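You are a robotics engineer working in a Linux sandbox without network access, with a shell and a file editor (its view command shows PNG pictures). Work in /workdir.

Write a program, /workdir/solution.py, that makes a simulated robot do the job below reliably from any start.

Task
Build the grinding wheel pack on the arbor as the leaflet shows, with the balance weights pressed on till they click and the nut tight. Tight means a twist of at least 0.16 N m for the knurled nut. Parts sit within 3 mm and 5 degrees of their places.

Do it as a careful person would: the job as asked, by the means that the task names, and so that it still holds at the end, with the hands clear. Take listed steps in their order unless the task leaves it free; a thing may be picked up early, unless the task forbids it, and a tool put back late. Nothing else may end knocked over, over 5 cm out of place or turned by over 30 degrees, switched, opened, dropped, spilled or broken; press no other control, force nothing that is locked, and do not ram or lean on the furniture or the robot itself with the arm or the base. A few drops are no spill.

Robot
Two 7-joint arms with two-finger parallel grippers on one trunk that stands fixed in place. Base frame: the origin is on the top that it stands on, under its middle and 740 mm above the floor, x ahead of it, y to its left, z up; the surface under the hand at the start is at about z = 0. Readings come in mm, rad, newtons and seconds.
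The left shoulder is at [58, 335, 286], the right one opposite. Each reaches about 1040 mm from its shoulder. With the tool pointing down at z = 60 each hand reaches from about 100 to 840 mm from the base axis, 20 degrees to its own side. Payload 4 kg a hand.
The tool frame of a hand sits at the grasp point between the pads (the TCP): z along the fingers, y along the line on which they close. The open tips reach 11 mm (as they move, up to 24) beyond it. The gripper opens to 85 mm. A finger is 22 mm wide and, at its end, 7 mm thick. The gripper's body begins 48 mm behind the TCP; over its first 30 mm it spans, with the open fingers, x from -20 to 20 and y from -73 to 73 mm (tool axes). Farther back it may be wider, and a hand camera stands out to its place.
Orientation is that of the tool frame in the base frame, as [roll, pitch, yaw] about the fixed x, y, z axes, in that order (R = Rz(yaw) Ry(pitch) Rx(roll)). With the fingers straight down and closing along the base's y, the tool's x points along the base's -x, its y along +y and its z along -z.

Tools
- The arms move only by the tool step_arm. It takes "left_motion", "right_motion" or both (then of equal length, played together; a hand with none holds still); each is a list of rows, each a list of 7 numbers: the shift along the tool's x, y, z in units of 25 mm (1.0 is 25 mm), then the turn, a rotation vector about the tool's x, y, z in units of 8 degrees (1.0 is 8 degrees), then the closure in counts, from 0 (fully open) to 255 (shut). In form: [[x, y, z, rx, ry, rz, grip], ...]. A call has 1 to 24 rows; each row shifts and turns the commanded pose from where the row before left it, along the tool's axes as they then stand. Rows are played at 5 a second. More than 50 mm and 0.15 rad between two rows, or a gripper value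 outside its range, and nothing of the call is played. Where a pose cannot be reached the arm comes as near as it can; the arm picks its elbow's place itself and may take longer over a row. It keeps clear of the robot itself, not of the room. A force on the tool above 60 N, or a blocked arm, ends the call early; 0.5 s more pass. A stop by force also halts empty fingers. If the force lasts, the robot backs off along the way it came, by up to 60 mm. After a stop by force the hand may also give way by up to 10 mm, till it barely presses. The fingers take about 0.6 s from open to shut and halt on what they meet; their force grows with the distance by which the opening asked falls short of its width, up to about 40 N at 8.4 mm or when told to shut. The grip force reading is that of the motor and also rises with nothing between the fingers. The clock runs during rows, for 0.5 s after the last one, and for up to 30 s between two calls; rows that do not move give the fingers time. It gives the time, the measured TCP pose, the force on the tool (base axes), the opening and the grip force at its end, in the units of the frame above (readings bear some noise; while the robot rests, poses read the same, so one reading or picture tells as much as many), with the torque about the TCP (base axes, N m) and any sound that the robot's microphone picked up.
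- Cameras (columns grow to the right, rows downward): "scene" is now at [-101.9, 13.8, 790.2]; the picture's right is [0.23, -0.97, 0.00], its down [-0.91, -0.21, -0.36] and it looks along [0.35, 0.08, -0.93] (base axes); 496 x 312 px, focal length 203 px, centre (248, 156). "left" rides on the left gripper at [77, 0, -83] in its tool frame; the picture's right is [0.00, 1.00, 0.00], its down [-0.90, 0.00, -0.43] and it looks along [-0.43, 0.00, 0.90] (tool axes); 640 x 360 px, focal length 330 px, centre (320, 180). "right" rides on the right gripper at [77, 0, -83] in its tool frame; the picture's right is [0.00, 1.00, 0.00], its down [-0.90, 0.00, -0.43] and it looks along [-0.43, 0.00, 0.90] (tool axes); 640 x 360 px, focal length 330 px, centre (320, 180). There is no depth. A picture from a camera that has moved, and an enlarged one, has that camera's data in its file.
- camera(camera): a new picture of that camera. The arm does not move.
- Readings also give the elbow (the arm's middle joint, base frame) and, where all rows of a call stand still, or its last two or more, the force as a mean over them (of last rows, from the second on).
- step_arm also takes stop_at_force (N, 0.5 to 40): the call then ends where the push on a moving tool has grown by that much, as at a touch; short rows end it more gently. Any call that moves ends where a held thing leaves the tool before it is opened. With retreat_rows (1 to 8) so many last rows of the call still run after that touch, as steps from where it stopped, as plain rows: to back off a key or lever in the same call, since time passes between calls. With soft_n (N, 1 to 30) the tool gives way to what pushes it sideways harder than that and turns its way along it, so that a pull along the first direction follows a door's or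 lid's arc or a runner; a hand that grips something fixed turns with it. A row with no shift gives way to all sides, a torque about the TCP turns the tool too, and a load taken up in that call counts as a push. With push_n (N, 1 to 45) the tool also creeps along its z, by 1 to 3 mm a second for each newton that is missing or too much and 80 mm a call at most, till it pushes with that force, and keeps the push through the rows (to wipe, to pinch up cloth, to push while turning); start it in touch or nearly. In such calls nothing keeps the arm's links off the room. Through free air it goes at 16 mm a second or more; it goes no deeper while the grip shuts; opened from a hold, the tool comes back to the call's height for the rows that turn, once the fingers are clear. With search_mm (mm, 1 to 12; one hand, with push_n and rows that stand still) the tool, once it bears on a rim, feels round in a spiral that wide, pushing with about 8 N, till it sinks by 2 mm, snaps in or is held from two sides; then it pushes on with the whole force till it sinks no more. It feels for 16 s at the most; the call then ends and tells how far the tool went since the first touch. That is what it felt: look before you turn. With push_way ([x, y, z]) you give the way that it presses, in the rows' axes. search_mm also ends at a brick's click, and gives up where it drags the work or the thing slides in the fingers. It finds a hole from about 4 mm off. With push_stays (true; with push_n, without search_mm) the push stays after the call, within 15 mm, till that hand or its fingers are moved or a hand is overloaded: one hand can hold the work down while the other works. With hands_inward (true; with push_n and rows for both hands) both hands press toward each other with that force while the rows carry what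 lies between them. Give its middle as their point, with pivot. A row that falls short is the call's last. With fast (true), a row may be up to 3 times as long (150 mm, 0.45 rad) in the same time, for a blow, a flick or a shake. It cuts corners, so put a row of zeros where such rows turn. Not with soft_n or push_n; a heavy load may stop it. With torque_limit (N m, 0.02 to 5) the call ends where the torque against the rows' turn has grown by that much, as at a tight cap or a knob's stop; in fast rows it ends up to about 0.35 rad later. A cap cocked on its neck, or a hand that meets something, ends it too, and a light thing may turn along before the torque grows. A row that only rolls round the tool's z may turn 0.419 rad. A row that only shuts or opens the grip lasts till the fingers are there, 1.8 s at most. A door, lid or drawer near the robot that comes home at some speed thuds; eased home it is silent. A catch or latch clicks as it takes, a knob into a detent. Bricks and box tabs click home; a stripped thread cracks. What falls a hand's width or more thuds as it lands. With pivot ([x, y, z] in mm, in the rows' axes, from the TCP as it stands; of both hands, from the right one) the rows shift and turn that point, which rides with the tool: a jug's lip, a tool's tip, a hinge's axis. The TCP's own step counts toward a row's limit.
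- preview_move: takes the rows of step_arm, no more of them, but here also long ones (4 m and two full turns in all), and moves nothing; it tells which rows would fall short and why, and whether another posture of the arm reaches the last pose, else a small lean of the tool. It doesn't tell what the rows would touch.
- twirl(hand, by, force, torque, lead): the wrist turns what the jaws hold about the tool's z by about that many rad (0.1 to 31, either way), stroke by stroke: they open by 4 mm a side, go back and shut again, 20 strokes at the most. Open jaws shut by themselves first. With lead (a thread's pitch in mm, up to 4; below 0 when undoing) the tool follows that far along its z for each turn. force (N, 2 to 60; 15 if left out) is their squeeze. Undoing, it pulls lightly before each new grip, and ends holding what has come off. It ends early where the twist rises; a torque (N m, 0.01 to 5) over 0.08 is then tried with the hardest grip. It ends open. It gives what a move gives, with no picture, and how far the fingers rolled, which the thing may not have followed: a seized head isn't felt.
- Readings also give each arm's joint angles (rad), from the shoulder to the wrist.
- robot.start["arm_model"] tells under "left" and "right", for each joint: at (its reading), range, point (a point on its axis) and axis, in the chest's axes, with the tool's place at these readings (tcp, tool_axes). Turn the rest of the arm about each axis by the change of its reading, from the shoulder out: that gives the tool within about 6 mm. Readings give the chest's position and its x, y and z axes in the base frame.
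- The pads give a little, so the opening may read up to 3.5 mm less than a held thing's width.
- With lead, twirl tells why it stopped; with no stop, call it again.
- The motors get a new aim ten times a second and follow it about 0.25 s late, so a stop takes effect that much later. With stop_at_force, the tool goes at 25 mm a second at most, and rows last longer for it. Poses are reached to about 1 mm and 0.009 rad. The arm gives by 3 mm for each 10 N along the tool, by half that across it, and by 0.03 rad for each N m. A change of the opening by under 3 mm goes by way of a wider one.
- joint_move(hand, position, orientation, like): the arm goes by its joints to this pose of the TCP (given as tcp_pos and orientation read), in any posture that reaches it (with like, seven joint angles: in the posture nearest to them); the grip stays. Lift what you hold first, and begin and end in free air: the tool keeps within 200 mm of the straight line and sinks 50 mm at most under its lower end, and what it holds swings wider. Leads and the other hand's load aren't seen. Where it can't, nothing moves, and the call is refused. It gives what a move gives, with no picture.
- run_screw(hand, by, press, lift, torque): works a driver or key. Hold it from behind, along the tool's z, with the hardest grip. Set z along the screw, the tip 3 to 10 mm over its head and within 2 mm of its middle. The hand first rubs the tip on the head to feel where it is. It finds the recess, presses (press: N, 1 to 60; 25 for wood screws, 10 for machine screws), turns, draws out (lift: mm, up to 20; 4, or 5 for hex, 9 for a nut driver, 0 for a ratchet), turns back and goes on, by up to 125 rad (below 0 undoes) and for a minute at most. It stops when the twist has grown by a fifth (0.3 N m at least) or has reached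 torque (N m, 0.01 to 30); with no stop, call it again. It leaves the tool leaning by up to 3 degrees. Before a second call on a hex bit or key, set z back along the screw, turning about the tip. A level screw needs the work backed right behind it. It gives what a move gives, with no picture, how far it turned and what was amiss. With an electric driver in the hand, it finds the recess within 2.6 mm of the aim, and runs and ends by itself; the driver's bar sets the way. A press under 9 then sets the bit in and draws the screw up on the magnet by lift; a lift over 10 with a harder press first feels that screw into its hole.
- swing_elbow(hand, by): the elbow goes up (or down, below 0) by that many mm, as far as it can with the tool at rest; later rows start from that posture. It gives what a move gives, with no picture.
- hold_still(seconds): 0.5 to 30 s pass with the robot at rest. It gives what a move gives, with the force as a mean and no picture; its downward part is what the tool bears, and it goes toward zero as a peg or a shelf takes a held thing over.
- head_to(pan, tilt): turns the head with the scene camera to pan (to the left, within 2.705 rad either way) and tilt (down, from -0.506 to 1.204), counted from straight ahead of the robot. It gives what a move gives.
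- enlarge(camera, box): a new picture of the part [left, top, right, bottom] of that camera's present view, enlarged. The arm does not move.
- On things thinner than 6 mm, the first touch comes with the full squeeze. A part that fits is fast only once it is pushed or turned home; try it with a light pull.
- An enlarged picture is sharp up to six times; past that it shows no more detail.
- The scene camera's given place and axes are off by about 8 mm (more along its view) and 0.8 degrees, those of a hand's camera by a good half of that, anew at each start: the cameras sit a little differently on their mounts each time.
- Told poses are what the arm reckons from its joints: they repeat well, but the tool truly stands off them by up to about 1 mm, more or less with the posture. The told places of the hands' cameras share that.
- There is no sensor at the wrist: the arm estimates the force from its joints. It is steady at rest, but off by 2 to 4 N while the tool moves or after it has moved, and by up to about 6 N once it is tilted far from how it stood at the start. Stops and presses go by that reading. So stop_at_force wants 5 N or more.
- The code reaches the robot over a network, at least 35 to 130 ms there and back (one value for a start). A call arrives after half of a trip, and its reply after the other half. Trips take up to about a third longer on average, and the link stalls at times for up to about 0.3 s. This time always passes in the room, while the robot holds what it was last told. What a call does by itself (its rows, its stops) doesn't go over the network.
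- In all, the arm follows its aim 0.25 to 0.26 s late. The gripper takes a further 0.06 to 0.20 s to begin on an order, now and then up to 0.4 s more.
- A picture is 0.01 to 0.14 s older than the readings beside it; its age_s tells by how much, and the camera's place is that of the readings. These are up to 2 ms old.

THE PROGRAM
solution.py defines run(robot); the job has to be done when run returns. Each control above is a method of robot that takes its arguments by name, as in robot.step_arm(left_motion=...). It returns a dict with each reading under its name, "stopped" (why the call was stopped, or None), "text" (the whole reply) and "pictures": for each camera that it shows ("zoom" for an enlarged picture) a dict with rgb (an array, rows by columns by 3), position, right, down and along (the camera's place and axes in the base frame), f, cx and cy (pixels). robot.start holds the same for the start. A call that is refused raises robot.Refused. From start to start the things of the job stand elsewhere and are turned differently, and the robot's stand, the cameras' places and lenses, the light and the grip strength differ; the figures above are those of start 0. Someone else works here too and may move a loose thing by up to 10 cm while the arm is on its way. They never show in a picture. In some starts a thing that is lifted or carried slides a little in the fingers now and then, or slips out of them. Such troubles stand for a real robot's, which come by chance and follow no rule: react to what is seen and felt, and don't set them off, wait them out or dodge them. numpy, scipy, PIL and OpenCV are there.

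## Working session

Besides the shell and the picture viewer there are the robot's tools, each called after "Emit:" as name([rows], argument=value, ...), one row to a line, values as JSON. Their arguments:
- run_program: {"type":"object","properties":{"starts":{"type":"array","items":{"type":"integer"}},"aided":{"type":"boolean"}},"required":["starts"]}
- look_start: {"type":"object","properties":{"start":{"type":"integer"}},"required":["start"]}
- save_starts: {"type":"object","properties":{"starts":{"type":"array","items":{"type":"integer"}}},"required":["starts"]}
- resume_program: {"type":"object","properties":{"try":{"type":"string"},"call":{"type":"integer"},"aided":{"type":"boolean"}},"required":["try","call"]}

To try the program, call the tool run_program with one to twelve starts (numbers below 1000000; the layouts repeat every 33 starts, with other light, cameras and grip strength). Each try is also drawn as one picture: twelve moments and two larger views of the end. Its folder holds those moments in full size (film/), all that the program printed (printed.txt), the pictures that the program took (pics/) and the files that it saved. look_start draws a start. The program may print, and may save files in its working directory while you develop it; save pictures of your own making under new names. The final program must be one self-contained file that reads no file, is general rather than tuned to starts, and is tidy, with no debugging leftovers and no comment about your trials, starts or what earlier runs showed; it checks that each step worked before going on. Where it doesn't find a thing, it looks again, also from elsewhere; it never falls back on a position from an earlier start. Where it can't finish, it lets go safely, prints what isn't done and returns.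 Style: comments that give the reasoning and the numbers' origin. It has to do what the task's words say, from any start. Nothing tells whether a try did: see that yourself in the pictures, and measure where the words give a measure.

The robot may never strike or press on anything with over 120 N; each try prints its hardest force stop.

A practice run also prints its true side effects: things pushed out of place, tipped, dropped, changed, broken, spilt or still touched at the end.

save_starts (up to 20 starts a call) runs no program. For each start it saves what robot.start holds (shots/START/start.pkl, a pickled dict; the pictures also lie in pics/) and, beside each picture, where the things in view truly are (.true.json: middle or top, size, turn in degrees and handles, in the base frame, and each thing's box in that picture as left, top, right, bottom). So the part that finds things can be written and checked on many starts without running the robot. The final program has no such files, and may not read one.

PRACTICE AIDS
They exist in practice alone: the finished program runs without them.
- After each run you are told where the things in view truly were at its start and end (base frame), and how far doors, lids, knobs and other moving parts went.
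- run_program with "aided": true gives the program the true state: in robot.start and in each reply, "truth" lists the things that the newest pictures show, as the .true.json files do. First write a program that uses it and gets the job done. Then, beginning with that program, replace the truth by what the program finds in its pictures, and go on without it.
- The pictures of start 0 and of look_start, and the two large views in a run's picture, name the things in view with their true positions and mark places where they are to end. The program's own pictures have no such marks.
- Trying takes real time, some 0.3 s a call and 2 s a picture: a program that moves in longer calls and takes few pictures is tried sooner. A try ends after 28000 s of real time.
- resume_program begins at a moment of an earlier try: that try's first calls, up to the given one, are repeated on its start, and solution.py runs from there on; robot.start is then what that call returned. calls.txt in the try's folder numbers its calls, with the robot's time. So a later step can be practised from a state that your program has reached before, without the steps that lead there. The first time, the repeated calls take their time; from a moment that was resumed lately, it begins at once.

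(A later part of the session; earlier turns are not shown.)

```bash
cd /workdir && cat dev/p5_plan.py dev/p6_hand.py
```

```text
# ---------------------------------------------------------------------------------------
# Planning
# ---------------------------------------------------------------------------------------

SWIVELS = np.array([0, -20, 20, -40, 40, -60, 60]) * DEG
PARK = np.array([0.0, 0.05, 0.0, 0.95, 0.0, 1.85, 0.0])    # folded, the hand 580 mm over the table
SPAN = (262.0, 722.0)   # the elbow allows 243 to 735 mm from shoulder to wrist
SPARE_GAP = 14.0        # the fingers open this much wider than a part to go round it
# Tilts of the grasp and what they cost.  At 35 degrees the palm passes the shaft and the
# camera looks straight down the bore; twirl needs the fingers along the nut's axis.
DISC_TILTS = {35 * DEG: 0.0, 45 * DEG: 0.8, 25 * DEG: 0.8, 0.0: 1.5, 55 * DEG: 2.5}
TILTS = {WEIGHT: {35 * DEG: 0.0, 25 * DEG: 0.3, 45 * DEG: 1.0, 0.0: 2.0}, NUT: {0.0: 0.0}}


@dataclass
class Load:
    """A part in the fingers: its foot and its axes in the tool frame."""
    thing: Thing
    at: np.ndarray
    axes: np.ndarray
    gap: float
    rest: float = None      # if it can't go to its seat in this grasp: the lean to set it down at
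    spare: float = SPARE_GAP
    attempts: int = 0       # to seat it

    @classmethod
    def planned(cls, thing, tilt):
        """The grasp at this tilt from its axis, with the pads' lowest corner at the kind's grip_z."""
        gap = 2 * thing.kind.radius
        tip, axes = tip_reach(gap), tool_axes(0.0, tilt).T
        up, corner = axes[:, 2], np.array([-11.0, 0.0, tip])
        # Only the low corner of a leaning pad reaches a flat part, so the part's axis goes there.
        through = np.array([-5.7 * min(1.0, tilt / (25 * DEG)), 0.0, tip - 5.3])
        return cls(thing, through + up * ((corner - through) @ up - thing.kind.grip_z), axes, gap)

    @classmethod
    def turning(cls, thing, tilt, lean, rest):
        """A grasp that takes the part up at one lean and lays it down at another, both in quarter turns."""
        kind, axes, hull = thing.kind, tool_axes(0.0, tilt), rims(thing.pieces())
        # The middle of the pads' front edge goes 8 mm past the middle of the widest stretch,
        # unless a corner would then come within 1 mm of the table in either pose.  That leaves
        # too little of a weight to hold, so a weight is let fall for the last 3 mm.
        edge = np.mean(kind.solids[-1][2:]) * UP + 8 * axes[:, 2]
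        for angle, clear in ((lean, 1.0), (rest, -3.0 if kind is WEIGHT else 1.0)):
            down = -UP @ about(1, angle)
            edge -= down * max(0.0, edge @ down + 11 * abs(axes[:, 0] @ down) + clear - (hull @ down).max())
        return cls(thing, tip_reach(2 * kind.radius) * UP - edge @ axes, axes.T, 2 * kind.radius, rest)

    @classmethod
    def by_ends(cls, thing, side, aside, past):
        """A lying part between its ends; the pads' front edge goes past its axis, aside of their middle."""
        height = thing.kind.height
        axes = np.array([[0, side, 0], [0, 0, side], [1, 0, 0]], float)
        return cls(thing, np.array([aside, -side * height / 2, tip_reach(height) - past]), axes, height, 90 * DEG)

    opening = property(lambda self: self.gap + self.spare)

    def poses(self, feet, frames):
        """TCP places and tool axes that give the part these feet and axes."""
        axes = frames @ self.axes.T
        return feet - axes @ self.at, axes

    def upright(self, feet, headings):
        return self.poses(feet, about(2, headings))

    def picks(self, headings):
        """TCP places and tool axes round the part as it lies, and how far its floor has raised them."""
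        thing, half = self.thing, self.opening / 2 + 7
        tcp, axes = self.poses(thing.at, thing.axes @ about(2, headings))
        lowest = tcp[..., 2] + axes[..., 2, 2] * tip_reach(self.gap) - abs(axes[..., 2, :2]) @ (11, half)
        raised = np.maximum(thing.floor + 0.8 - lowest, 0)
        return tcp + raised[..., None] * UP, axes, raised

    def balls(self):
        kind = self.thing.kind
        middle = self.at + self.axes[:, 2] * kind.height / 2
        return np.vstack([finger_balls(self.gap), [*middle, np.hypot(kind.radius, kind.height / 2)]])


def onward_grasps(thing):
    """(load, cost) for the grasps that take a part to its seat or turn it toward standing."""
    if thing.lean < 50 * DEG:
        return [(Load.planned(thing, tilt), cost) for tilt, cost in TILTS.get(thing.kind, DISC_TILTS).items()]
    # A part is turned by a quarter at a time, the hand going from 55 degrees on one side of the
    # plumb line to 35 on the other; more would put the camera on the table.
    if thing.lean > 130 * DEG:
        turns = [(145, 180, 90), (-125, 180, -90)]
    else:
        turns = [(55, 90, 0), (-35, -90, 0)] + [(145, 90, 180), (-125, -90, 180)] * thing.either_way
    return [(Load.turning(thing, *np.radians(angles)), 0.0) for angles in turns]


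def shifting_grasps(thing):
    """(load, cost) for the grasps that only take a part out of a tight spot, as it lies."""
    lean = round(thing.lean / (90 * DEG)) * 90
    tilts = [tilt for tilt in range(-180, 180, 15) if abs(abs(tilt) - lean) < 50]
    loads = [Load.turning(thing, *np.radians([tilt, *np.copysign([lean, lean], tilt)])) for tilt in tilts]
    if lean == 90:
        loads += [Load.by_ends(thing, *how) for how in product((-1, 1), (-7, -2, 6), (4, -2.5))]
    return [(replace(load, spare=8.0), 0.0) for load in loads]


@dataclass
class Options:
    """For each heading of a job at one place: its cost and the posture to begin it in."""
    headings: np.ndarray
    cost: np.ndarray
    joints: np.ndarray

    def best(self):
        i = self.cost.argmin()
        return self.headings[i], self.joints[i]


def rate(room, hand, headings, tcps, axes, gap):
    """Rates going through tool places (step, heading, 3) with these axes (heading, 3, 3)."""
    arm, options = hand.arm, Options(headings, np.full(len(axes), np.inf), np.zeros((len(axes), 7)))
    near = room.hand_clearance(tcps, axes, finger_balls(gap)).min(0)
    span = arm.span(tcps, axes)
    spare = np.minimum(span - SPAN[0], SPAN[1] - span).min(0)
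    fits = (near > 1.5) & (spare > 0)
    for tcp, rot in hand.refused:
        fits &= (np.linalg.norm(tcps - tcp, axis=-1).min(0) > 60) | ((axes * rot).sum((1, 2)) < 2.9)
    if not fits.any():
        return options
    postures = arm.inverse(tcps[:, fits, None], axes[fits, None], SWIVELS)  # branch, step, heading, swivel
    slack = arm.slack(postures).min(1)
    links = room.arm_clearance(postures[0]).min(0)
    smooth = abs(np.diff(postures, axis=1)).max((1, -1)) < 1.2
    first = postures[:, 0]
    # Each margin costs the more the thinner it is; plain postures near the present one are cheap.
    cost = (0.4 / (slack.clip(0) + 0.05) + 30 / (links.clip(0) + 10) + abs(SWIVELS)
            + abs(first) @ [0.1, 0, 0.25, 0, 0.25, 0, 0.15] + 0.2 * abs(first - hand.joints).max(-1))
    cost = np.where((slack > 0.12) & (links > 0) & smooth, cost, np.inf)
    cost, first = (np.moveaxis(a, 1, 0).reshape(fits.sum(), -1, *a.shape[3:]) for a in (cost, first))
    options.cost[fits] = cost.min(1) + 30 / (near[fits] + 2) + 20 / (spare[fits] + 10)
    options.joints[fits] = first[np.arange(len(first)), cost.argmin(1)]
    return options


def route(room, start, goal, extra):
    """Postures that lead from start to goal by straight joint moves, or None."""
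    arm = room.arm
    ends = np.array([start, goal])
    margin = min(15.0, room.clearance(ends, extra).min() - 3)
    lowest = min(120.0, arm.forward(ends)[2][:, 2].min() - 15)

    def free(a, b, samples):
        line = a[..., None, :] + (b - a)[..., None, :] * np.linspace(0, 1, samples)[:, None]
        _, _, tcp, axes = arm.forward(line)
        span = arm.span(tcp, axes)
        return ((room.clearance(line, extra) > margin) & (tcp[..., 2] > lowest) & (span > 250)).all(-1)

    def surely_free(path):
        return all(free(a, b, int(abs(b - a).max() / 0.02) + 3) for a, b in zip(path, path[1:]))

    def length(*path):
        """How far the hand and the elbow travel; sampled, since straight joint moves swing out."""
        line = np.concatenate([np.linspace(a, b, 6) for a, b in zip(path, path[1:])])
        elbow, _, tcp, _ = arm.forward(line)
        steps = [np.linalg.norm(np.diff(p, axis=0), axis=-1).sum(0) for p in (tcp, elbow, line)]
        return steps[0] + 0.3 * steps[1] + 60 * steps[2]

    if surely_free(ends):
        return [goal]
    # Detours: postures strewn round the straight move and toward the parked one, ever wider.
    random = np.random.default_rng(0)
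    for spread in (0.12, 0.25, 0.5):
        share, rise = random.random((2, 300, 1))
        vias = start + (goal - start) * (1.4 * share - 0.2).clip(0, 1)
        vias[:, 1::2] += ((PARK * arm.sign - vias) * rise * 2 * spread)[:, 1::2]
        vias = (vias + random.normal(0, spread, vias.shape)).clip(arm.low + 0.1, arm.high - 0.1)
        vias = vias[room.clearance(vias, extra) > 25]
        starts, goals = np.broadcast_to(start, vias.shape), np.broadcast_to(goal, vias.shape)
        out, back = free(starts, vias, 14), free(vias, goals, 14)
        paths = [[start, via, goal] for via in vias[out & back]]
        if not paths and out.any() and back.any():
            a, b = random.choice(vias[out], 150), random.choice(vias[back], 150)
            paths = [[start, p, q, goal] for p, q, ok in zip(a, b, free(a, b, 14)) if ok]
        for path in sorted(paths, key=lambda path: length(*path))[:20]:
            if surely_free(path):
                return path[1:]
    return None


def legs(arm, start, goal):
    """Splits a straight joint move so that joint_move has no cause to take another way."""
    line = np.linspace(start, goal, 11)
    tcp = arm.forward(line)[2]
    bulge = np.linalg.norm(tcp - np.linspace(tcp[0], tcp[-1], 11), axis=1).max()
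    if bulge < 100 and tcp[:, 2].min() > min(tcp[0, 2], tcp[-1, 2]) - 25 and abs(goal - start).max() < 2:
        return [goal]
    return legs(arm, start, line[5]) + legs(arm, line[5], goal)


# ---------------------------------------------------------------------------------------
# A hand with its arm and camera
# ---------------------------------------------------------------------------------------

class Slipped(Trouble):
    """The part has left the fingers somewhere over the spot."""

    def __init__(self, kind, spot):
        super().__init__(f"the {kind.name} slipped out of the fingers")
        self.kind, self.spot = kind, spot


class Declined(Trouble):
    """The robot would not carry out a call."""


class Link:
    """Passes calls to the robot and keeps its latest readings."""

    def __init__(self, robot):
        self.robot, self.state = robot, robot.start

    def __call__(self, tool, **arguments):
        try:
            reply = getattr(self.robot, tool)(**arguments)
        except self.robot.Refused as refusal:
            raise Declined(f"{tool} was refused: {refusal}") from None
        if "left_tcp_pos" in reply:
            self.state = reply
        return reply

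    def enlarged(self, camera, wide, low, high):
        """The picture of at least the pixel box low to high of that camera's wide view."""
        size = wide.size * np.clip(((high - low) / wide.size).max(), 1 / 6, 1)
        corner = ((low + high - size) / 2).clip(0, wide.size - size)
        box = [float(v) for v in (*corner, *(corner + size))]
        return self("enlarge", camera=camera, box=box)["pictures"]["zoom"]


class Hand:
    def __init__(self, link, side):
        self.link, self.side = link, side
        self.arm = Arm(link.state["arm_model"][side], link.state["chest position"])
        self.home = PARK * self.arm.sign
        self.other = None
        self.lens = link.state["pictures"][side]
        self.mount = fit_mount(self.lens, self.gap)
        self.counts = 0
        self.load = None
        self.refused = []       # tool poses that the arm could not take

    tcp = property(lambda self: np.array(self.link.state[self.side + "_tcp_pos"], float))
    joints = property(lambda self: np.array(self.link.state[self.side + "_joint angles"], float))
    heard = property(lambda self: "snap" in str(self.link.state.get("heard")))
    gap = property(lambda self: float(self.link.state[self.side + "_finger_gap"]))

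    @property
    def axes(self):
        return Rotation.from_euler("xyz", self.link.state[self.side + "_orientation"]).as_matrix()

    @property
    def foot(self):
        """Where the foot of the held part is."""
        return self.tcp + self.axes @ self.load.at

    @property
    def parked(self):
        return np.linalg.norm(self.tcp - self.arm.forward(self.home)[2]) < 20

    def act(self, tool, **arguments):
        start, reply = self.tcp, self.link(tool, **arguments)
        # The pads give by up to 3.5 mm; a smaller opening than that means empty fingers.
        if self.load and self.gap < self.load.gap - 5:
            kind, self.load = self.load.thing.kind, None
            raise Slipped(kind, (start + self.tcp) / 2 * (1, 1, 0))
        return reply

    def rows(self, rows, **options):
        rows = [[*(float(v) for v in row), self.counts] for row in rows]
        return self.act("step_arm", **{self.side + "_motion": rows}, **options)

    def rest(self, count=3, **options):
        return self.rows(np.zeros((count, 6)), **options)

    def move(self, tcp, axes=None, step=20.0, **options):
        """Goes in a straight line, step mm to a row; tells whether it met something."""
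        start, shift = self.axes, tcp - self.tcp
        spin = np.zeros(3) if axes is None else Rotation.from_matrix(start.T @ axes).as_rotvec()
        n = int(max(np.linalg.norm(shift) / step, np.linalg.norm(spin) / 0.1)) + 1
        rows = [[*(shift / n @ start @ turn(spin * i / n) / 25), *(spin / n / (8 * DEG))] for i in range(n)]
        for i in range(0, n, 24):
            if self.rows(rows[i:i + 24], **options)["stopped"]:
                return True
        return False

    def go(self, tcp, axes=None, step=20.0):
        """A move through free air, which has to arrive."""
        met = self.move(tcp, axes, step)
        if not met and np.linalg.norm(self.tcp - tcp) > 2.5:
            met = self.move(tcp, axes, step)    # after a press the rows start from an aim that lay off
        if met or np.linalg.norm(self.tcp - tcp) > 5:
            self.refused.append((tcp, self.axes if axes is None else axes))
            raise Trouble(f"the {self.side} hand did not get where it was sent")

    def open_to(self, gap):
        self.counts = int(np.clip(round(255 * (1 - gap / 85)), 0, 255))
        self.rest(1)

    def twirl(self, by, torque, **options):
        """Turns what stands between the fingers; tells whether the twist rose to that torque."""
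        reply = self.act("twirl", hand=self.side, by=float(by), torque=torque, **options)
        self.counts = int(255 * (1 - self.gap / 85))
        return "torque" in str(reply["stopped"])

    def travel(self, room, goal):
        path = route(room, self.joints, goal, self.load.balls() if self.load else finger_balls(self.gap))
        if path is None:
            self.refused.append(self.arm.forward(goal)[2:])
            raise Trouble(f"the {self.side} arm has no free way")
        self.follow(path)

    def follow(self, path):
        for via in path:
            for joints in legs(self.arm, self.joints, via):
                self.swing(joints)

    def swing(self, joints, halvings=3):
        """One joint move.  Near a straight wrist the robot finds its way only over short ones."""
        _, _, tcp, axes = self.arm.forward(joints)
        try:
            reply = self.act("joint_move", hand=self.side, position=tcp.tolist(), like=joints.tolist(),
                             orientation=Rotation.from_matrix(axes).as_euler("xyz").tolist())
        except Declined:
            if halvings == 0:
                self.refused.append((tcp, axes))
                raise
            self.swing((self.joints + joints) / 2, halvings - 1)
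            self.swing(joints, halvings - 1)
            return
        if reply["stopped"]:
            raise Trouble(f"the {self.side} arm was stopped: {reply['stopped']}")

    @property
    def camera_pose(self):
        """From the TCP and the measured mount: the told place is off by several mm."""
        return self.tcp + self.axes @ self.mount.at, self.axes @ self.mount.axes

    def view(self, points=None, border=6.0):
        """A picture, enlarged round the points with a border of so many mm if they are given."""
        eye, axes = self.camera_pose
        if points is None:
            return View.of(self.link("camera", camera=self.side)["pictures"][self.side], eye, axes)
        wide = View.of(self.lens, eye, axes)
        points = points.reshape(-1, 3)
        pixels = wide.project(points)
        extra = border * wide.f / np.linalg.norm(points - eye, axis=1).min()
        return View.of(self.link.enlarged(self.side, wide, pixels.min(0) - extra, pixels.max(0) + extra), eye, axes)

    def view_of(self, thing, reach):
        """A picture of all the space that a part may fill, however it lies."""
        size = np.hypot(thing.kind.radius, thing.kind.height / 2)
        return self.view(thing.middle + size * np.vstack([level(HEADINGS), UP, -UP]), reach + 2)

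    def measure(self, pieces, at, axes, give, reach, screens=()):
        """Fits pieces that are expected at this pose, in a picture enlarged round them."""
        def model(eye):
            return outline(pieces, eye, screens)

        view = self.view(at + model((self.camera_pose[0] - at) @ axes)[0] @ axes.T, reach + 2)
        fits = [fit(view, model, at, axes, give, reach)]
        if reach > 8:   # a long search treats the shape as flat, so a short one from its result follows
            fits.append(fit(view, model, fits[0].at * (1, 1, 0) + at * UP, axes, give, 4.0))
        return max(fits, key=lambda found: found.support)
```

```bash
cd /workdir && sed -n 1,330p dev/p7_job.py
```

```text
# ---------------------------------------------------------------------------------------
# The job
# ---------------------------------------------------------------------------------------

PITCH = 1.75    # of an M12 thread
TIGHT = 0.16    # N m, from the task
PATIENCE = 2400.0   # s; four times what the job takes when nothing goes wrong


@dataclass
class Seat:
    """Where a part belongs: its foot from the arbor's foot, and where its way down begins."""
    kind: Kind
    offset: np.ndarray
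    entry: float


@dataclass
class Choice:
    """A way to pick up a part; ready tells that the hand already stands before it."""
    cost: float
    hand: Hand
    load: Load
    heading: float
    joints: np.ndarray
    ready: bool


class Job:
    def __init__(self, robot):
        self.link = Link(robot)
        self.hands = left, right = [Hand(self.link, side) for side in SIDES]
        left.other, right.other = right, left
        self.world = World()
        self.table = {}                 # the table's colour in each camera
        self.head_error = np.zeros(3)   # what the head camera's places have to be shifted by
        self.ghosts = []                # sightings that a close look did not bear out
        self.lost = {}                  # for each kind, where one was last missed

    # -- Moving about -------------------------------------------------------------------

    def travel(self, hand, joints):
        self.park(hand.other)
        hand.travel(Room(self.world, hand), joints)

    def park(self, hand):
        if not hand.parked:
            hand.travel(Room(self.world, hand, idle_joints=hand.other.joints), hand.home)

    # -- Looking ------------------------------------------------------------------------

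    def is_real(self, thing, eye):
        """False for a drawing on the leaflet and for a sighting that has twice proved false."""
        doubts = sum(ghost.kind is thing.kind and ghost.overlaps(thing, 0) for ghost in self.ghosts)
        return doubts < 2 and self.world.leaflet_distance(np.linspace(thing.middle, eye, 150)).min() > 0

    def note(self, things, eye, doubt):
        """Enters what a camera at eye has found; a surer sighting replaces a less sure one."""
        world, known = self.world, list(self.world.loose)
        for thing in things:
            sight = np.linspace(thing.at + thing.top * UP, eye, 150)
            from_axis = np.linalg.norm((sight - world.arbor)[:, :2], axis=1)
            on_pack = from_axis[0] < 45 or (world.built and from_axis[sight[:, 2] < world.stack_top + 20].min() < 25)
            # Seen from the side, a part's foot may pass for its top, and one steel part for another.
            off = doubt + thing.top * np.linalg.norm((thing.at - eye)[:2]) / eye[2]
            twins = [other for other in known if other.kind is thing.kind and other.apart(thing) < other.doubt + off + 4]
            mistaken = world.missing(thing.kind) <= 0 and any(
                other.overlaps(thing, -3) for other in known if other not in twins)
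            thing.doubt = min(off, UNSURE)
            if self.is_real(thing, eye) and not (on_pack or mistaken) and all(t.doubt > thing.doubt for t in twins):
                world.loose = [other for other in world.loose if other not in twins] + [thing]

    def close_look(self, hand, guess, reach, least):
        """The part of the guess's kind that rests within reach of it, however it lies, or None."""
        for reach in (reach, 4.0):
            view = hand.view_of(guess, reach)
            guess, found = find_pose(view, guess, reach)
            if found.support < least - 0.1 or not has_colour(view, guess, self.table[hand.side]):
                return None
        return replace(guess, doubt=SURE) if found.support > least and guess.floor > -1 else None

    def seek_fallen(self, hand, plan, kind):
        """Looks closely at each place of the plan where a part may have come down."""
        world, table, (eye, axes) = self.world, self.table[hand.side], hand.camera_pose
        centre = plan.view.slide(eye + axes[:, 2], 0.0)
        size = 4 * kind.radius * max(kind.radius, kind.height / 2)
        patches = [(place * (1, 1, 0), kind.radius + 4) for area, place in odd_patches(plan, table, world.hulls())
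                   if 0.15 * size < area < 3 * size]
        # On the pack, the plate or another part it makes no patch of its own.
        perches = [(world.arbor + world.stack_top * UP, 27)]
        perches += [(world.arbor + about(2, world.front) @ screw * (0.8, 0.8, 1), 27) for screw in SCREWS]
        perches += [(t.middle * (1, 1, 0) + t.top * UP, t.reach) for t in world.loose if t.kind.radius > kind.radius]
        known = [world.arbor + offset + kind.height / 2 * UP for piece, offset in world.pack() if piece is kind]
        for group in (patches, [perch for perch in perches if np.linalg.norm((perch[0] - centre)[:2]) < 170]):
            for spot, reach in sorted(group, key=lambda entry: np.linalg.norm(entry[0] - centre))[:8]:
                guess = Thing(kind, spot)
                if world.missing(kind) <= 0 or not self.is_real(guess, eye):
                    continue
                thing = self.close_look(hand, guess, reach, kind.support + 0.15)    # nothing else vouches for it
                others = known + [other.middle for other in world.loose if other.kind is kind]
                if thing and self.is_real(thing, eye) and all(
                        rod_distance(other, eye, 2 * thing.middle - eye) > 9 for other in others):
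                    world.loose.append(thing)

    def scan(self, hand=None, wanted=None):
        """Maps the table in enlarged tiles, from a hand's camera or the head's."""
        world, camera = self.world, hand.side if hand else "scene"
        pose = hand.camera_pose if hand else ()
        wide = View.of(self.link("camera", camera=camera)["pictures"][camera], *pose)
        if camera not in self.table:
            self.table[camera] = table_colour(wide)
        table, middle, half = self.table[camera], (520, 0), (560, 720)
        rough = Plan([wide], middle, half, 0.0, 20.0)
        n = 3 if hand else 5        # either way about one pixel to the millimetre
        size = wide.size / n
        boxes = np.unique(wide.project(rough.points[is_table(rough.log, table) & rough.seen]) // size, axis=0)
        tiles = [View.of(self.link.enlarged(camera, wide, box * size - 2, (box + 1) * size + 2), *pose)
                 for box in boxes]
        plan = Plan(tiles or [wide], middle, half, 10.0, 1.0)
        if world.arbor is None:
            world.arbor, world.front = find_plate(plan, table) or (None, 0.0)
        if world.arbor is not None and world.leaflet is None:
            world.leaflet = find_leaflet(wide, table, world.arbor)
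        if world.leaflet is not None:
            # The plate's lettered side is the one that faces away from the leaflet.
            world.front += np.pi * (np.cos(world.front - world.leaflet[2]) > 0)
            parts = find_parts(plan, table)
            for thing in parts if hand is None else ():
                thing.at += self.head_error
            self.note(parts, wide.eye, 6.0 if hand else UNSURE)
            if hand and wanted:
                self.seek_fallen(hand, plan, wanted)

    def survey(self):
        """Parks the arms out of the view, then finds arbor, leaflet and parts."""
        world = self.world
        for hand in self.hands:
            hand.move(hand.tcp + 75 * UP)   # well over the leaflet, or as high as the arm reaches
            hand.follow([hand.home])
        for pan, hand in ((0.0, None), (0.0, self.hands[0]), (0.0, self.hands[1]), (0.5, None), (-0.5, None)):
            if world.leaflet is None:
                self.link("head_to", pan=pan, tilt=1.02)
                self.scan(hand)
        if world.leaflet is None:
            raise GiveUp("the arbor and its leaflet were not found")
        # The hand cameras are measured in, the head's is not: the arbor ties its map to theirs.
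        fits = [hand.measure(world.pack(), world.arbor, np.eye(3), [20, 20, 1, 0.003, 0.003, 0.03], 40)
                for hand in self.hands]
        fits = [found for found in fits if found.support > 0.5]
        if fits:
            self.head_error = (np.mean([found.at for found in fits], 0) - world.arbor) * (1, 1, 0)
            world.arbor, world.doubt = world.arbor + self.head_error, 6.0
            world.front += np.mean([np.arctan2(found.axes[1, 0], found.axes[0, 0]) for found in fits])
            world.leaflet = tuple(world.leaflet + self.head_error)
            for thing in world.loose:
                thing.at += self.head_error
        for hand in self.hands:
            self.table[hand.side] = table_colour(hand.view())

    def hover(self, spot, turned=0.0):
        """Takes a hand's camera to 380 mm from a spot; gives that hand, or None if neither gets there."""
        best = (np.inf, None, None)
        for hand, tilt in product(self.hands, (25 * DEG, 50 * DEG)):
            axes = tool_axes(HEADINGS, tilt)
            tcp = spot - axes @ (CAMERA_EYE + 380 * CAMERA_AXES[:, 2])
            options = rate(Room(self.world, hand), hand, HEADINGS, np.stack([tcp, tcp]), axes, 85.0)
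            options.cost += tilt + 2 * hand.parked + 3 * np.cos(HEADINGS - turned)
            best = min(best, (options.cost.min(), hand, options.best()[1]), key=lambda entry: entry[0])
        if best[1]:
            self.travel(best[1], best[2])
        return best[1]

    def look_at(self, spot, wanted, turned=0.0):
        if hand := self.hover(spot, turned):
            self.scan(hand, wanted)

    def find(self, kind):
        """The known loose parts of a kind; if there is none, looks from ever more places."""
        def from_parked(hand):
            for arm in self.hands:
                self.park(arm)
            self.scan(hand, kind)

        arbor, quarters = self.world.arbor, np.arange(4) * 90 * DEG
        looks = [partial(self.look_at, self.lost[kind], kind, turned) for turned in quarters[::2] if kind in self.lost]
        looks += [partial(from_parked, hand) for hand in (*self.hands, None)]
        looks += [partial(self.look_at, arbor + 120 * level(heading), kind, heading) for heading in quarters]
        looks += [partial(self.look_at, np.array([x, y, 0.0]), kind) for x in (150, 750) for y in (-480, -160, 160, 480)]
        # A sighting that was dismissed may have been real after all, so the first looks are repeated.
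        for look in [lambda: None, *looks, self.ghosts.clear, *looks[:5]]:
            look()
            if self.link.state["time_s"] > PATIENCE:
                raise GiveUp(f"the search for the {kind.name} takes too long")
            things = [thing for thing in self.world.loose if thing.kind is kind]
            if things:      # one that is on the pack, or half turned over, comes first
                return [thing for thing in things if thing.marked or thing.floor > COLLAR_Z - 5] or things
        raise GiveUp(f"no {kind.name} is to be seen")

    def inspect(self, hand, thing):
        """Looks at a part and its neighbours from near by; gives the part as now known, or None."""
        world, table, wide = self.world, self.table[hand.side], hand.view()
        world.loose.remove(thing)
        self.note(find_parts(Plan([wide], thing.middle, 150, 10.0, 1.0), table), wide.eye, 3.0)
        # The end of a lying part passes for the top of one that stands up to its height away.
        reach = max(thing.doubt, thing.kind.height) + 4
        better = self.close_look(hand, thing, reach, thing.kind.support)
        if better is None:
            self.ghosts.append(thing)
            self.lost[thing.kind] = thing.middle * (1, 1, 0)
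            return None
        doubles = [other for other in world.loose if other.doubt > SURE and abs(other.floor - better.floor) < 5
                   and (other.overlaps(better, -3) or (other.kind is thing.kind and other.apart(better) < reach))]
        world.loose = [other for other in world.loose if other not in doubles] + [better]
        return better

    def review(self, things):
        """No grasp seems free, but the map may be wrong: makes sure of one of the parts or a neighbour."""
        unsure = [other for other in things + self.world.loose
                  if other.doubt > SURE and any(other.apart(thing) < 120 for thing in things)]
        hand = unsure and self.hover(unsure[0].middle)
        if not hand:
            raise GiveUp(f"no hand can get at the {things[0].kind.name}")
        self.inspect(hand, unsure[0])

    def measure_load(self, hand):
        """Measures how the part sits in the fingers now; it may have slid or turned."""
        load, kind = hand.load, hand.load.thing.kind
        found = hand.measure(load.thing.pieces(), hand.foot, hand.axes @ load.axes,
                             [3, 1, 2, 0.01, 0.08, 0.1 if kind.pins else STILL], 7)
        if found.support < kind.support:
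            raise Trouble(f"the {kind.name} does not sit in the fingers as it should")
        # The line of sight is measured well, the distance along it only by the part's size, to
        # some 18 mm / radius.  So the old distance stands unless the part has visibly shifted.
        sight, shift = unit(hand.foot - hand.camera_pose[0]), found.at - hand.foot
        if np.linalg.norm(np.cross(shift, sight)) < 1.2 and abs(shift @ sight) < 18 / kind.radius:
            found.at -= sight * (shift @ sight)
        load.at, load.axes = (found.at - hand.tcp) @ hand.axes, hand.axes.T @ found.axes

    def measure_pack(self, hand):
        """The pack's pose as this hand sees it now, which shares the errors of its own place."""
        world = self.world
        screens = [(hand.load.thing.kind, hand.foot - world.arbor)] if hand.load else []
        found = hand.measure(world.pack(), world.arbor, np.eye(3),
                             [world.doubt + 2, world.doubt + 2, 1, 0.003, 0.003, 0.03], world.doubt + 4, screens)
        if found.support < 0.4:
            raise Trouble("the pack does not look as it should")
        world.arbor, world.doubt = found.at * (1, 1, 0), 0.0
        return found

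    # -- Choosing hand and grasp --------------------------------------------------------

    def way_up(self, thing, axes):
        """The way to and from a part, per mm of height: straight up, but along the fingers near the pack."""
        under = thing.floor < COLLAR_Z - 5 and np.linalg.norm((thing.middle - self.world.arbor)[:2]) < 50 + thing.reach
        return axes[..., 2] / np.minimum(axes[..., 2:, 2], -0.5) if under else UP

    def table_options(self, hand, load, place, headings, tcp, axes):
        """Picking up or setting down: from a view of the place, over it, then down."""
        over = tcp + 25 * self.way_up(place, axes)
        return rate(Room(self.world, hand, place.floor, but=load.thing), hand, headings,
                    np.stack([over - 60 * axes[..., 2], over, tcp]), axes, load.opening)

    def seat_options(self, hand, load, seat, headings=HEADINGS):
        """Seating: from a view of the seat past the part, over the seat, then down."""
        foot = self.world.arbor + seat.offset
        aside = foot * (1, 1, 0) + (TIP_Z + 14) * UP - (load.gap / 2 + 26) * level(headings)
        feet = np.stack(np.broadcast_arrays(aside, foot * (1, 1, 0) + seat.entry * UP, foot))
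        return rate(Room(self.world, hand, foot[2], but=load.thing), hand, headings,
                    *load.upright(feet, headings), load.opening)

    def choices(self, thing, seat, grasps=onward_grasps):
        """The best way for each hand and grasp to pick up a part and, if it is to, to seat it."""
        for hand, (load, extra) in product(self.hands, grasps(thing)):
            tcp, axes, raised = load.picks(HEADINGS)
            slant = abs(axes[:, 2, 1])      # the fingers have to close within 12 degrees of level
            fits = (raised < 5) & (slant < 0.21) & (axes[:, 2, 2] < -0.45)
            if not fits.any():
                continue
            picks = self.table_options(hand, load, thing, HEADINGS, tcp, axes)
            cost = np.where(fits, picks.cost + raised + 20 * slant + extra, np.inf)
            if load.rest is None and cost.min() < np.inf:
                seating = self.seat_options(hand, load, seat).cost
                if thing.kind.pins:
                    # Its pins have to end at set headings, so pick and seating go in pairs.
                    shift = round((self.world.front - thing.spin) / HEADINGS[1])
                    cost += np.tile(np.roll(seating, -shift).reshape(3, -1).min(0), 3)
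                else:
                    cost += seating.min()
            ready = ((axes * hand.axes).sum((1, 2)) > 2.95) & (
                np.linalg.norm(tcp + 25 * self.way_up(thing, axes) - 60 * axes[..., 2] - hand.tcp, axis=1) < 45)
            cost += 1.0 * (hand.parked and not hand.other.parked) - 5.0 * ready
            if cost.min() < np.inf:
                i = cost.argmin()
                yield Choice(cost[i], hand, load, HEADINGS[i], picks.joints[i], ready[i])

    def choose(self, things, seat):
        for grasps in (onward_grasps, shifting_grasps):
            choices = [choice for thing in things for choice in self.choices(thing, seat, grasps)]
            if choices:
                return min(choices, key=lambda choice: choice.cost)
        return None

    def rests(self, hand):
        """(part, posture) for free places round the arbor where this hand can set its load down."""
        load, thing = hand.load, hand.load.thing
        spots = np.vstack([self.world.arbor + radius * level(HEADINGS) for radius in (130, 170)])
        spots = spots[Room(self.world, hand).distance(spots) > thing.kind.radius + 45]
        for spot in sorted(spots, key=lambda spot: np.linalg.norm(spot - hand.tcp)):
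            places = [thing.laid(spot, load.rest or 0.0, heading) for heading in HEADINGS]
            poses = load.poses(np.array([p.at for p in places]), np.array([p.axes for p in places]))
            options = self.table_options(hand, load, places[0], HEADINGS, *poses)
            yield from ((places[i], options.joints[i]) for i in options.cost.argsort()[:6] if options.cost[i] < 15)

    # -- Handling -----------------------------------------------------------------------

    def pick(self, hand, load, heading):
        """From the view of the part to holding it well up."""
        world, thing = self.world, load.thing
        tcp, axes, _ = load.picks(heading)
        way, tilt = self.way_up(thing, axes), 0.03 if thing.lean else 0.002
        hand.go(tcp + (thing.top - thing.floor + 14) * way, axes)
        for _ in range(3):
            blocked = hand.move(tcp, axes, stop_at_force=8) and hand.tcp[2] > tcp[2] + 2
            # A last look, as the part may be moved while the hand is on its way.
            now, found = fit_thing(hand.view_of(thing, 6), thing, [6, 6, thing.kind.radius / 30, tilt, tilt, 0.05], 6)
            if found.support < thing.kind.support or blocked:
                hand.move(hand.tcp + 40 * way)
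                raise Trouble(f"the {thing.kind.name} is not between the fingers")
```

```bash
cd /workdir && sed -n 330,600p dev/p7_job.py; cat dev/p9_debug.py
```

```text
                raise Trouble(f"the {thing.kind.name} is not between the fingers")
            thing.at, thing.axes = now.at - now.floor * (now.floor < 3) * UP, now.axes
            tcp, axes, _ = load.picks(heading)
            if np.linalg.norm((tcp - hand.tcp)[:2]) < 2.0:
                break
        hand.open_to(load.gap - 9)      # 8.4 mm short of the width gives the full grip
        if abs(hand.gap - load.gap + 1) > 2.8:
            raise Trouble(f"the fingers did not close on the {thing.kind.name}")
        hand.load = load
        load.at = (thing.at - hand.tcp) @ hand.axes
        thing.spin = thing.spin_in(hand.axes @ load.axes)
        world.loose.remove(thing)
        hand.go(hand.tcp + (70 if thing.floor < COLLAR_Z - 5 else TIP_Z + 35 - thing.floor) * way)
        if load.rest is None:
            self.measure_load(hand)

    def let_go(self, hand, height):
        """Opens the fingers and lifts their tips to that height."""
        load, foot = hand.load, hand.foot
        hand.load = None
        hand.open_to(load.opening)
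        hand.go(hand.tcp + (height - foot[2]) * UP)

    def set_down(self, hand, seat=None):
        """Lays the held part on a free place, if it may be one from where it can go on to the seat."""
        load = hand.load
        good = (rest for rest in islice(self.rests(hand), 60)
                if seat is None or any(choice.cost < 25 for choice in self.choices(settle(rest[0]), seat)))
        place, joints = next(chain(good, self.rests(hand)), (None, None))
        if place is None:
            raise GiveUp(f"there is no place to set the {load.thing.kind.name} down")
        self.travel(hand, joints)
        if abs(load.axes[1, 2]) < 0.5:
            with suppress(Trouble):     # the grasp as it was made is then the best guess
                self.measure_load(hand)
        hand.go(*load.poses(place.at + 25 * UP, place.axes))
        hand.move(hand.tcp - 35 * UP, step=2.5, stop_at_force=7)
        place.at[:2] = hand.foot[:2]
        self.world.loose.append(settle(place))
        self.let_go(hand, place.at[2] + 70)

    def fetch(self, seat):
        """Gets a part for the seat into a hand that can seat it."""
        inspected = None
        for _ in range(16):
            holder = next((hand for hand in self.hands if hand.load), None)
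            if holder and holder.load.rest is None:
                return holder
            if holder:
                self.set_down(holder, seat)
                continue
            things = self.find(seat.kind)
            choice = self.choose(things, seat)
            if choice is None:
                self.review(things)
                continue
            hand, load = choice.hand, choice.load
            if choice.ready and load.thing is inspected:
                self.pick(hand, load, choice.heading)
            else:
                if abs(choice.joints - hand.joints).max() > 0.02:
                    self.travel(hand, choice.joints)
                hand.open_to(load.opening)
                inspected = self.inspect(hand, load.thing)
        raise Trouble(f"the {seat.kind.name} could not be picked up")

    def line_up(self, hand, seat):
        """Brings the held part over its seat; gives the seat's place as this hand sees it."""
        load = hand.load
        # The leaflet's view from above has one of the flange's pins toward the plate's lettered side.
        headings = self.world.front - load.thing.spin + THIRDS if seat.kind.pins else HEADINGS
        options = self.seat_options(hand, load, seat, headings)
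        load.attempts += 1
        if options.cost.min() == np.inf or load.attempts > 3:
            load.rest = 0.0
            raise Trouble(f"the {seat.kind.name} can't be seated as it is held")
        heading, joints = options.best()
        self.travel(hand, joints)
        self.measure_load(hand)
        pack = self.measure_pack(hand)
        over = pack.at + pack.axes @ (seat.offset * (1, 1, 0) + 120 * UP)
        over[2] = seat.entry
        hand.go(*load.upright(over * (1, 1, 0) + (TIP_Z + 8) * UP, heading))
        for _ in range(4):
            self.measure_load(hand)
            lean = np.linalg.norm((hand.axes @ load.axes)[:2, 2])
            if np.linalg.norm((hand.foot - over)[:2]) < 0.7 and lean < 1.2 * DEG:
                break
            hand.go(*load.upright(over, heading))
        return over * (1, 1, 0) + seat.offset[2] * UP, heading

    # -- The leaflet's steps ------------------------------------------------------------

    def lower(self, hand, foot, force, step=20.0):
        """Lowers the held part till it meets something; tells how far over foot that was."""
        # The arm gives 3 mm for each 10 N, so the aim has to lie that much and more below.
        hand.move(hand.tcp + (foot[2] - 2 - 0.4 * force - hand.foot[2]) * UP, step=step, stop_at_force=force)
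        return hand.foot[2] - foot[2]

    def put_disc(self):
        world = self.world
        kind = STACK[len(world.built)]
        seat = Seat(kind, world.stack_top * UP, TIP_Z + 5)
        hand = self.fetch(seat)
        thing = hand.load.thing
        foot, heading = self.line_up(hand, seat)
        # A brush against the shaft can pass for the seat, so a stop too high gets a firmer try.
        if all(self.lower(hand, foot, force) > 2.5 for force in (10, 15)):
            raise Trouble(f"the {kind.name} stopped short of its place")
        self.let_go(hand, TIP_Z + 30)
        found = hand.measure([(kind, np.zeros(3))], foot, np.eye(3), [1, 1, 3, 0.03, 0.03, STILL], 4,
                             [(ARBOR, -seat.offset)])
        if found.support < kind.support or np.linalg.norm(found.at - foot) > 4:
            self.lost[kind] = world.arbor
            raise Trouble(f"the {kind.name} does not lie in its place")
        world.built.append(kind)
        if kind is BLUE:
            world.pin_angle = heading + thing.spin

    def put_weight(self):
        world = self.world
        seat = Seat(WEIGHT, world.pin(world.weights), world.stack_top + PIN.height + 5)
        hand = self.fetch(seat)
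        foot, _ = self.line_up(hand, seat)
        for force in (7, 10):
            self.lower(hand, foot, force, step=1.2)
            if clicked := hand.heard:
                break
        else:
            self.measure_load(hand)
            if hand.foot[2] - foot[2] > PIN.height - 2.5:
                raise Trouble("the balance weight missed its pin")
        grasp, hand.load = hand.load, None
        hand.open_to(grasp.opening)
        if not clicked:
            # A weak grip slides before the catch takes, so the shut fingertips press on its top.
            hand.go(hand.tcp + 20 * UP)
            hand.open_to(0)
            for force in (14, 20):
                hand.move(hand.tcp - 18 * UP, step=1.5, stop_at_force=force)
                if hand.heard:
                    break
            else:
                # Its ends look alike, but the catch takes only one: it has to be turned over.
                world.loose.append(Thing(WEIGHT, foot, SURE, marked=True).flipped())
                raise Trouble("the balance weight did not click")
        world.weights += 1
        hand.go(hand.tcp + 40 * UP)

    def put_nut(self):
        """Stands the nut on the thread's tip; the fingers stay round it."""
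        world = self.world
        seat = Seat(NUT, world.stack_top * UP, TIP_Z + 5)
        hand = self.fetch(seat)
        foot, _ = self.line_up(hand, seat)
        self.lower(hand, foot, 6, step=1.5)
        if hand.foot[2] > TIP_Z + 1:
            raise Trouble("the knurled nut did not take the thread's tip")
        world.nut_z, hand.load = hand.foot[2], None

    def reach_nut(self):
        """Measures the nut on its thread and has a hand's fingers round it; gives that hand."""
        world = self.world
        grasp = Load.planned(Thing(NUT, world.arbor), 0.0)
        foot = world.arbor + world.nut_z * UP
        hand = min(self.hands, key=lambda hand: np.linalg.norm(hand.tcp - foot))
        if np.linalg.norm(hand.tcp + hand.axes @ grasp.at - foot) > 10:
            seat = Seat(NUT, world.nut_z * UP, TIP_Z + NUT.height)
            options = {hand: self.seat_options(hand, grasp, seat) for hand in self.hands}
            hand = min(self.hands, key=lambda hand: options[hand].cost.min())
            heading, joints = options[hand].best()
            self.travel(hand, joints)
            hand.open_to(grasp.opening)
            hand.go(hand.tcp + 20 * UP)
            hand.go(*grasp.upright(foot + 25 * UP, heading))
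        found = hand.measure([(NUT, np.zeros(3))], foot, np.eye(3), [2, 2, 3, 0.02, 0.02, STILL], 7)
        if found.support < NUT.support:
            world.nut_z, self.lost[NUT] = None, world.arbor
            raise Trouble("the knurled nut is not on the thread")
        world.nut_z = found.at[2]
        tcp = found.at - hand.axes @ grasp.at
        if np.linalg.norm(tcp - hand.tcp) > 2.5:
            hand.move(tcp, stop_at_force=8)
        return hand

    def tighten(self):
        world = self.world
        hand = self.reach_nut()
        for _ in range(8):
            turns = (world.nut_z - world.stack_top) / PITCH + 1
            met = hand.twirl(min(31.0, 2 * np.pi * turns), 0.75 * TIGHT, lead=PITCH)
            hand = self.reach_nut()
            if met and world.nut_z < world.stack_top + 3:
                break
        else:
            raise Trouble("the knurled nut does not run down")
        # The aim is half as much again as the task's twist.  A weak grip slips short of that;
        # brisk turns then add some, and twirl's own gauge tells whether it is enough.
        if not hand.twirl(0.6, 1.5 * TIGHT):
            sixth = np.tile([0, 0, 0, 0, 0, 20 / 8], (3, 1))
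            for _ in range(2):
                hand.open_to(2 * NUT.radius + SPARE_GAP)
                hand.rows(-sixth)
                hand.open_to(0)
                hand.rows(sixth, torque_limit=3 * TIGHT)
            if not hand.twirl(0.3, TIGHT + 0.01):
                raise Trouble("the knurled nut does not come tight")
        world.tight = True
        hand.open_to(2 * NUT.radius + SPARE_GAP)
        hand.go(hand.tcp + 60 * UP)

    def back_off(self):
        """After trouble: empty fingers open a little, and any low hand rises straight up."""
        for hand in self.hands:
            if hand.load is None and hand.gap < 60 and not hand.parked:
                hand.open_to(hand.gap + SPARE_GAP)
            near_arbor = np.linalg.norm((hand.tcp - self.world.arbor)[:2]) < 90
            rise = (TIP_Z + 65 if near_arbor else 100) - hand.tcp[2]
            if rise > 0:
                hand.move(hand.tcp + rise * UP, step=10.0)

    def steps_left(self):
        """The leaflet's steps that are still to do, as (what, method)."""
        world = self.world
        return ([(f"put on the {kind.name}", self.put_disc) for kind in STACK[len(world.built):]]
                + [("press on a balance weight", self.put_weight)] * (3 - world.weights)
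                + [("put on the knurled nut", self.put_nut)] * (world.nut_z is None)
                + [("tighten the knurled nut", self.tighten)] * (not world.tight))

    def build(self):
        self.survey()
        troubles, trouble = Counter(), None
        while steps := self.steps_left():
            what, step = steps[0]
            try:
                if trouble:
                    self.back_off()
                else:
                    print(f"Next: {what}.")
                if isinstance(trouble, Slipped):    # it may now lie in the way, so it is looked for at once
                    self.lost[trouble.kind] = trouble.spot
                    self.look_at(trouble.spot, trouble.kind)
                step()
                trouble = None
            except Trouble as caught:
                trouble = caught
                print(f"Trouble: {trouble}.")
                troubles[len(steps)] += 1
                if troubles[len(steps)] > 9:
                    raise GiveUp(trouble) from None

    def withdraw(self):
        """Lays down what is still held and takes the hands clear, as far as that can be done."""
        for attempt, hand in product(range(2), self.hands):
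            with suppress(Trouble, GiveUp):
                self.back_off()
                if hand.load:
                    self.set_down(hand)
                self.park(hand)


def run(robot):
    job = Job(robot)
    try:
        job.build()
    except (GiveUp, Trouble) as reason:
        print(f"Giving up: {reason}.")
    if job.world.leaflet is not None:
        job.withdraw()
    left = [what for what, _ in job.steps_left()]
    print(f"Not done: {'; '.join(left)}." if left else "Done: the pack is built and its nut is tight.")


# ---- development only ----
import pickle as _pk
from PIL import Image as _Im
np.set_printoptions(precision=2, suppress=True, linewidth=200)
import builtins as _b
_log = open('log.txt', 'w')
def print(*a):
    _b.print(*a, file=_log, flush=True)
    if str(a[0]).startswith(('Trouble', 'Giving', 'Not done', 'Done', '!')): _b.print(*(str(x)[:110] for x in a))
_fit0, _call0, _n, _quiet = fit, Link.__call__, [0], [0]
def _show(view, points, text, **more):
    _n[0] += 1
    im = view.rgb.astype(np.uint8).copy()
    for u, v in view.project(points) - .5:
        if abs(u) < 1e4 and abs(v) < 1e4: cv2.circle(im, (int(u * 16), int(v * 16)), 6, (255, 0, 255), -1, cv2.LINE_AA, 4)
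    cv2.putText(im, f"{_n[0]} {text}", (5, 22), 0, .7, (255, 255, 0), 2)
    _Im.fromarray(im).save(f"fit{_n[0]:03d}.jpg", quality=88)
    _pk.dump(dict(rgb=view.rgb.astype(np.uint8), eye=view.eye, axes=view.axes, f=view.f, centre=view.centre, **more), open(f"fit{_n[0]:03d}.pkl", "wb"))
def fit(view, model, at, axes, give, reach):
    f = _fit0(view, model, at, axes, give, reach)
    if np.any(view.eye) and not _quiet[0]:
        _show(view, f.at + model((view.eye - f.at) @ f.axes)[0] @ f.axes.T, f"{f.support:.2f}", at=at, rot=axes, give=give, reach=reach)
        print(f"   fit{_n[0]:03d} sup {f.support:.2f} at {f.at} moved {f.at - at} turned {Rotation.from_matrix(axes.T @ f.axes).as_rotvec() / DEG}")
    return f
def _say(t): return f"{t.kind.name}{'*' * t.marked} mid {t.middle} floor {t.floor:.1f} lean {t.lean / DEG:.0f} head {heading_of(t.axes[:, 2]) / DEG:.0f} spin {t.spin / DEG:.0f}"
_pose0 = find_pose
def find_pose(view, guess, reach):
    _quiet[0] = 1
    t, f = _pose0(view, guess, reach)
    _quiet[0] = 0
    _show(view, t.at + outline(t.pieces(), (view.eye - t.at) @ t.axes)[0] @ t.axes.T, f"{f.support:.2f} lean {t.lean / DEG:.0f}",
          kind=guess.kind.name, at=guess.at, rot=guess.axes, reach=reach)
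    print(f"   pose{_n[0]:03d} sup {f.support:.2f} n {f.length:.0f} {_say(t)} from {guess.middle} reach {reach:.0f}")
    return t, f
def _call(self, tool, **a):
    try: r = _call0(self, tool, **a)
    except Declined as e:
        print('   REFUSED', tool, str(e)[:200], a.get('hand'), np.array(a.get('position', 0)), np.array(a.get('like', 0))); raise
    _n.append(0)
    h = a.get('hand') or ('left' if 'left_motion' in a else 'right' if 'right_motion' in a else None)
    if h:
        known = ('left', 'right', 'chest', 'head', 'pict', 'truth', 'text', 'time')
        opts = {k: v for k, v in a.items() if k not in ('hand', 'left_motion', 'right_motion', 'position', 'orientation', 'like')}
        print(f"  #{len(_n) - 1} {r['time_s']} {tool} {h[0]} {opts or ''} {r[h + '_tcp_pos']} F{r[h + '_contact_force']} T{r[h + '_wrist_torque'][2]} gap {r[h + '_finger_gap']}/{r[h + '_grasp_force']}",
              {k: str(v).replace('stopped in row', 'row').replace('the force on the tool changed by as much as was asked', 'force').split('; the comm')[0][:150] for k, v in r.items() if not k.startswith(known + ('stopped in', 'stopped (')) and v} or '',
              f"dq {abs(np.array(r[h + '_joint angles']) - a['like']).max():.2f}" if 'like' in a else '')
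    return r
Link.__call__ = _call

_scan0 = Job.scan
def _scan(self, hand=None, wanted=None):
    _scan0(self, hand, wanted)
    print('   scan', hand and hand.side, self.world.arbor, [(t.kind.name[:9], *np.round(t.middle[:2]).astype(int).tolist(), round(float(t.doubt))) for t in self.world.loose])
Job.scan = _scan
_choose0 = Job.choose
def _choose(self, things, seat):
    c = _choose0(self, things, seat)
    if c is None: print('   no plan', [(_say(t), t.doubt) for t in self.world.loose]); return c
    print('   plan', c.hand.side, _say(c.load.thing), 'tilt %.0f' % (np.arctan2(c.load.axes[2, 0], -c.load.axes[2, 2]) / DEG), 'cost %.1f' % c.cost, 'phi %.0f' % (c.heading / DEG), 'rest', c.load.rest and round(c.load.rest / DEG), 'gap', c.load.gap, c.load.spare, 'ready' * int(c.ready))
    return c
Job.choose = _choose
_hc0 = has_colour
def has_colour(view, thing, table):
    ok = _hc0(view, thing, table)
    if not ok: print('   wrong colour')
    _pk.dump((table, thing.at, thing.axes, ok), open(f"col{_n[0]:03d}.pkl", "wb"))
    return ok
_survey0 = Job.survey
def _survey(self):
    _survey0(self)
    print('   world', self.world.arbor, 'front %.1f' % (self.world.front / DEG), 'leaflet', np.array(self.world.leaflet), 'mounts', [round(h.mount.support, 2) for h in self.hands])
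Job.survey = _survey
```

```bash
cd /workdir && ls runs | tail -8 && cat dev/t26.py && grep -n "pose06[3-9]\|pose07" runs/029*27*/log.txt | head -20
```

```text
027_start22
027_start23
027_start24
028_start22
029_start21
029_start22
029_start26
029_start27
import pickle,time,re
exec(open('/workdir/dev/tl.py').read())
KINDS={k.name:k for k in (*STACK,WEIGHT,NUT)}
from multiprocessing import Pool
rows=[]
for lg in sorted(glob.glob(sys.argv[1]+'/log.txt')):
    for l in open(lg):
        m=re.match(r'\s+pose(\d+) sup ([\d.]+) n (\d+) (.*?) mid',l)
        if m and (len(sys.argv)<3 or sys.argv[2] in m[4]): rows.append((lg[:-7]+f'fit{m[1]}.pkl',float(m[2]),l.strip()[:120]))
def one(r):
    d=pickle.load(open(r[0],'rb')); v=View(d['rgb'].astype(np.float32),d['eye'],d['axes'],d['f'],d['centre'])
    t0=time.process_time(); t,f=find_pose(v,Thing(KINDS[d['kind']],d['at'],axes=d['rot']),d['reach'])
    return f"{r[0][5:-4]} {d['kind'][-6:]} old {r[1]:.2f} new {f.support:.2f} len {f.length:.0f} mid {t.middle} floor {t.floor:.1f} lean {t.lean/DEG:.0f} reach {d['reach']:.0f} {time.process_time()-t0:.1f}s"
cv2.setNumThreads(1)
for x in Pool(2).map(one,rows): print(x)
192:   pose063 sup 0.97 n 33 balance weight mid [258.53 -64.66   7.  ] floor 0.0 lean 0 head 0 spin -0 from [258.16 -64.72   7.  ] reach 18
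193:   pose064 sup 0.97 n 33 balance weight mid [258.54 -64.64   7.  ] floor 0.0 lean 0 head 0 spin -0 from [258.53 -64.66   7.  ] reach 4
198:   pose065 sup 0.78 n 38 balance weight* mid [257.21 -66.49   7.  ] floor 0.0 lean 180 head 0 spin 0 from [258.54 -64.64   7.  ] reach 18
199:   pose066 sup 0.68 n 44 balance weight* mid [256.07 -67.55   6.24] floor 0.0 lean 92 head 43 spin -180 from [257.21 -66.49   7.  ] reach 4
222:   pose070 sup 0.77 n 33 balance weight* mid [317.21 -60.99   6.05] floor 0.0 lean 90 head -121 spin 60 from [316.8  -62.05   7.  ] reach 18
223:   pose071 sup 0.71 n 33 balance weight* mid [317.22 -60.98   6.06] floor 0.0 lean 90 head -121 spin -120 from [317.21 -60.99   6.05] reach 4
229:   pose072 sup 0.92 n 45 balance weight* mid [316.96 -61.11   6.08] floor -0.0 lean 91 head -122 spin -120 from [317.22 -60.98   6.06] reach 18
230:   pose073 sup 0.94 n 45 balance weight* mid [316.95 -61.1    6.07] floor -0.0 lean 91 head -122 spin -120 from [316.96 -61.11   6.08] reach 4
242:   pose075 sup 0.17 n 41 balance weight* mid [304.53 -83.98   6.28] floor -0.0 lean 88 head -123 spin -120 from [316.95 -61.1    6.07] reach 18
247:   pose076 sup 0.96 n 40 balance weight mid [617.91 -16.78   7.  ] floor 0.0 lean 0 head 0 spin 0 from [610.98 -16.64   7.  ] reach 18
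248:   pose077 sup 0.98 n 40 balance weight mid [617.95 -16.77   7.  ] floor 0.0 lean 0 head 0 spin 0 from [617.91 -16.78   7.  ] reach 4
```

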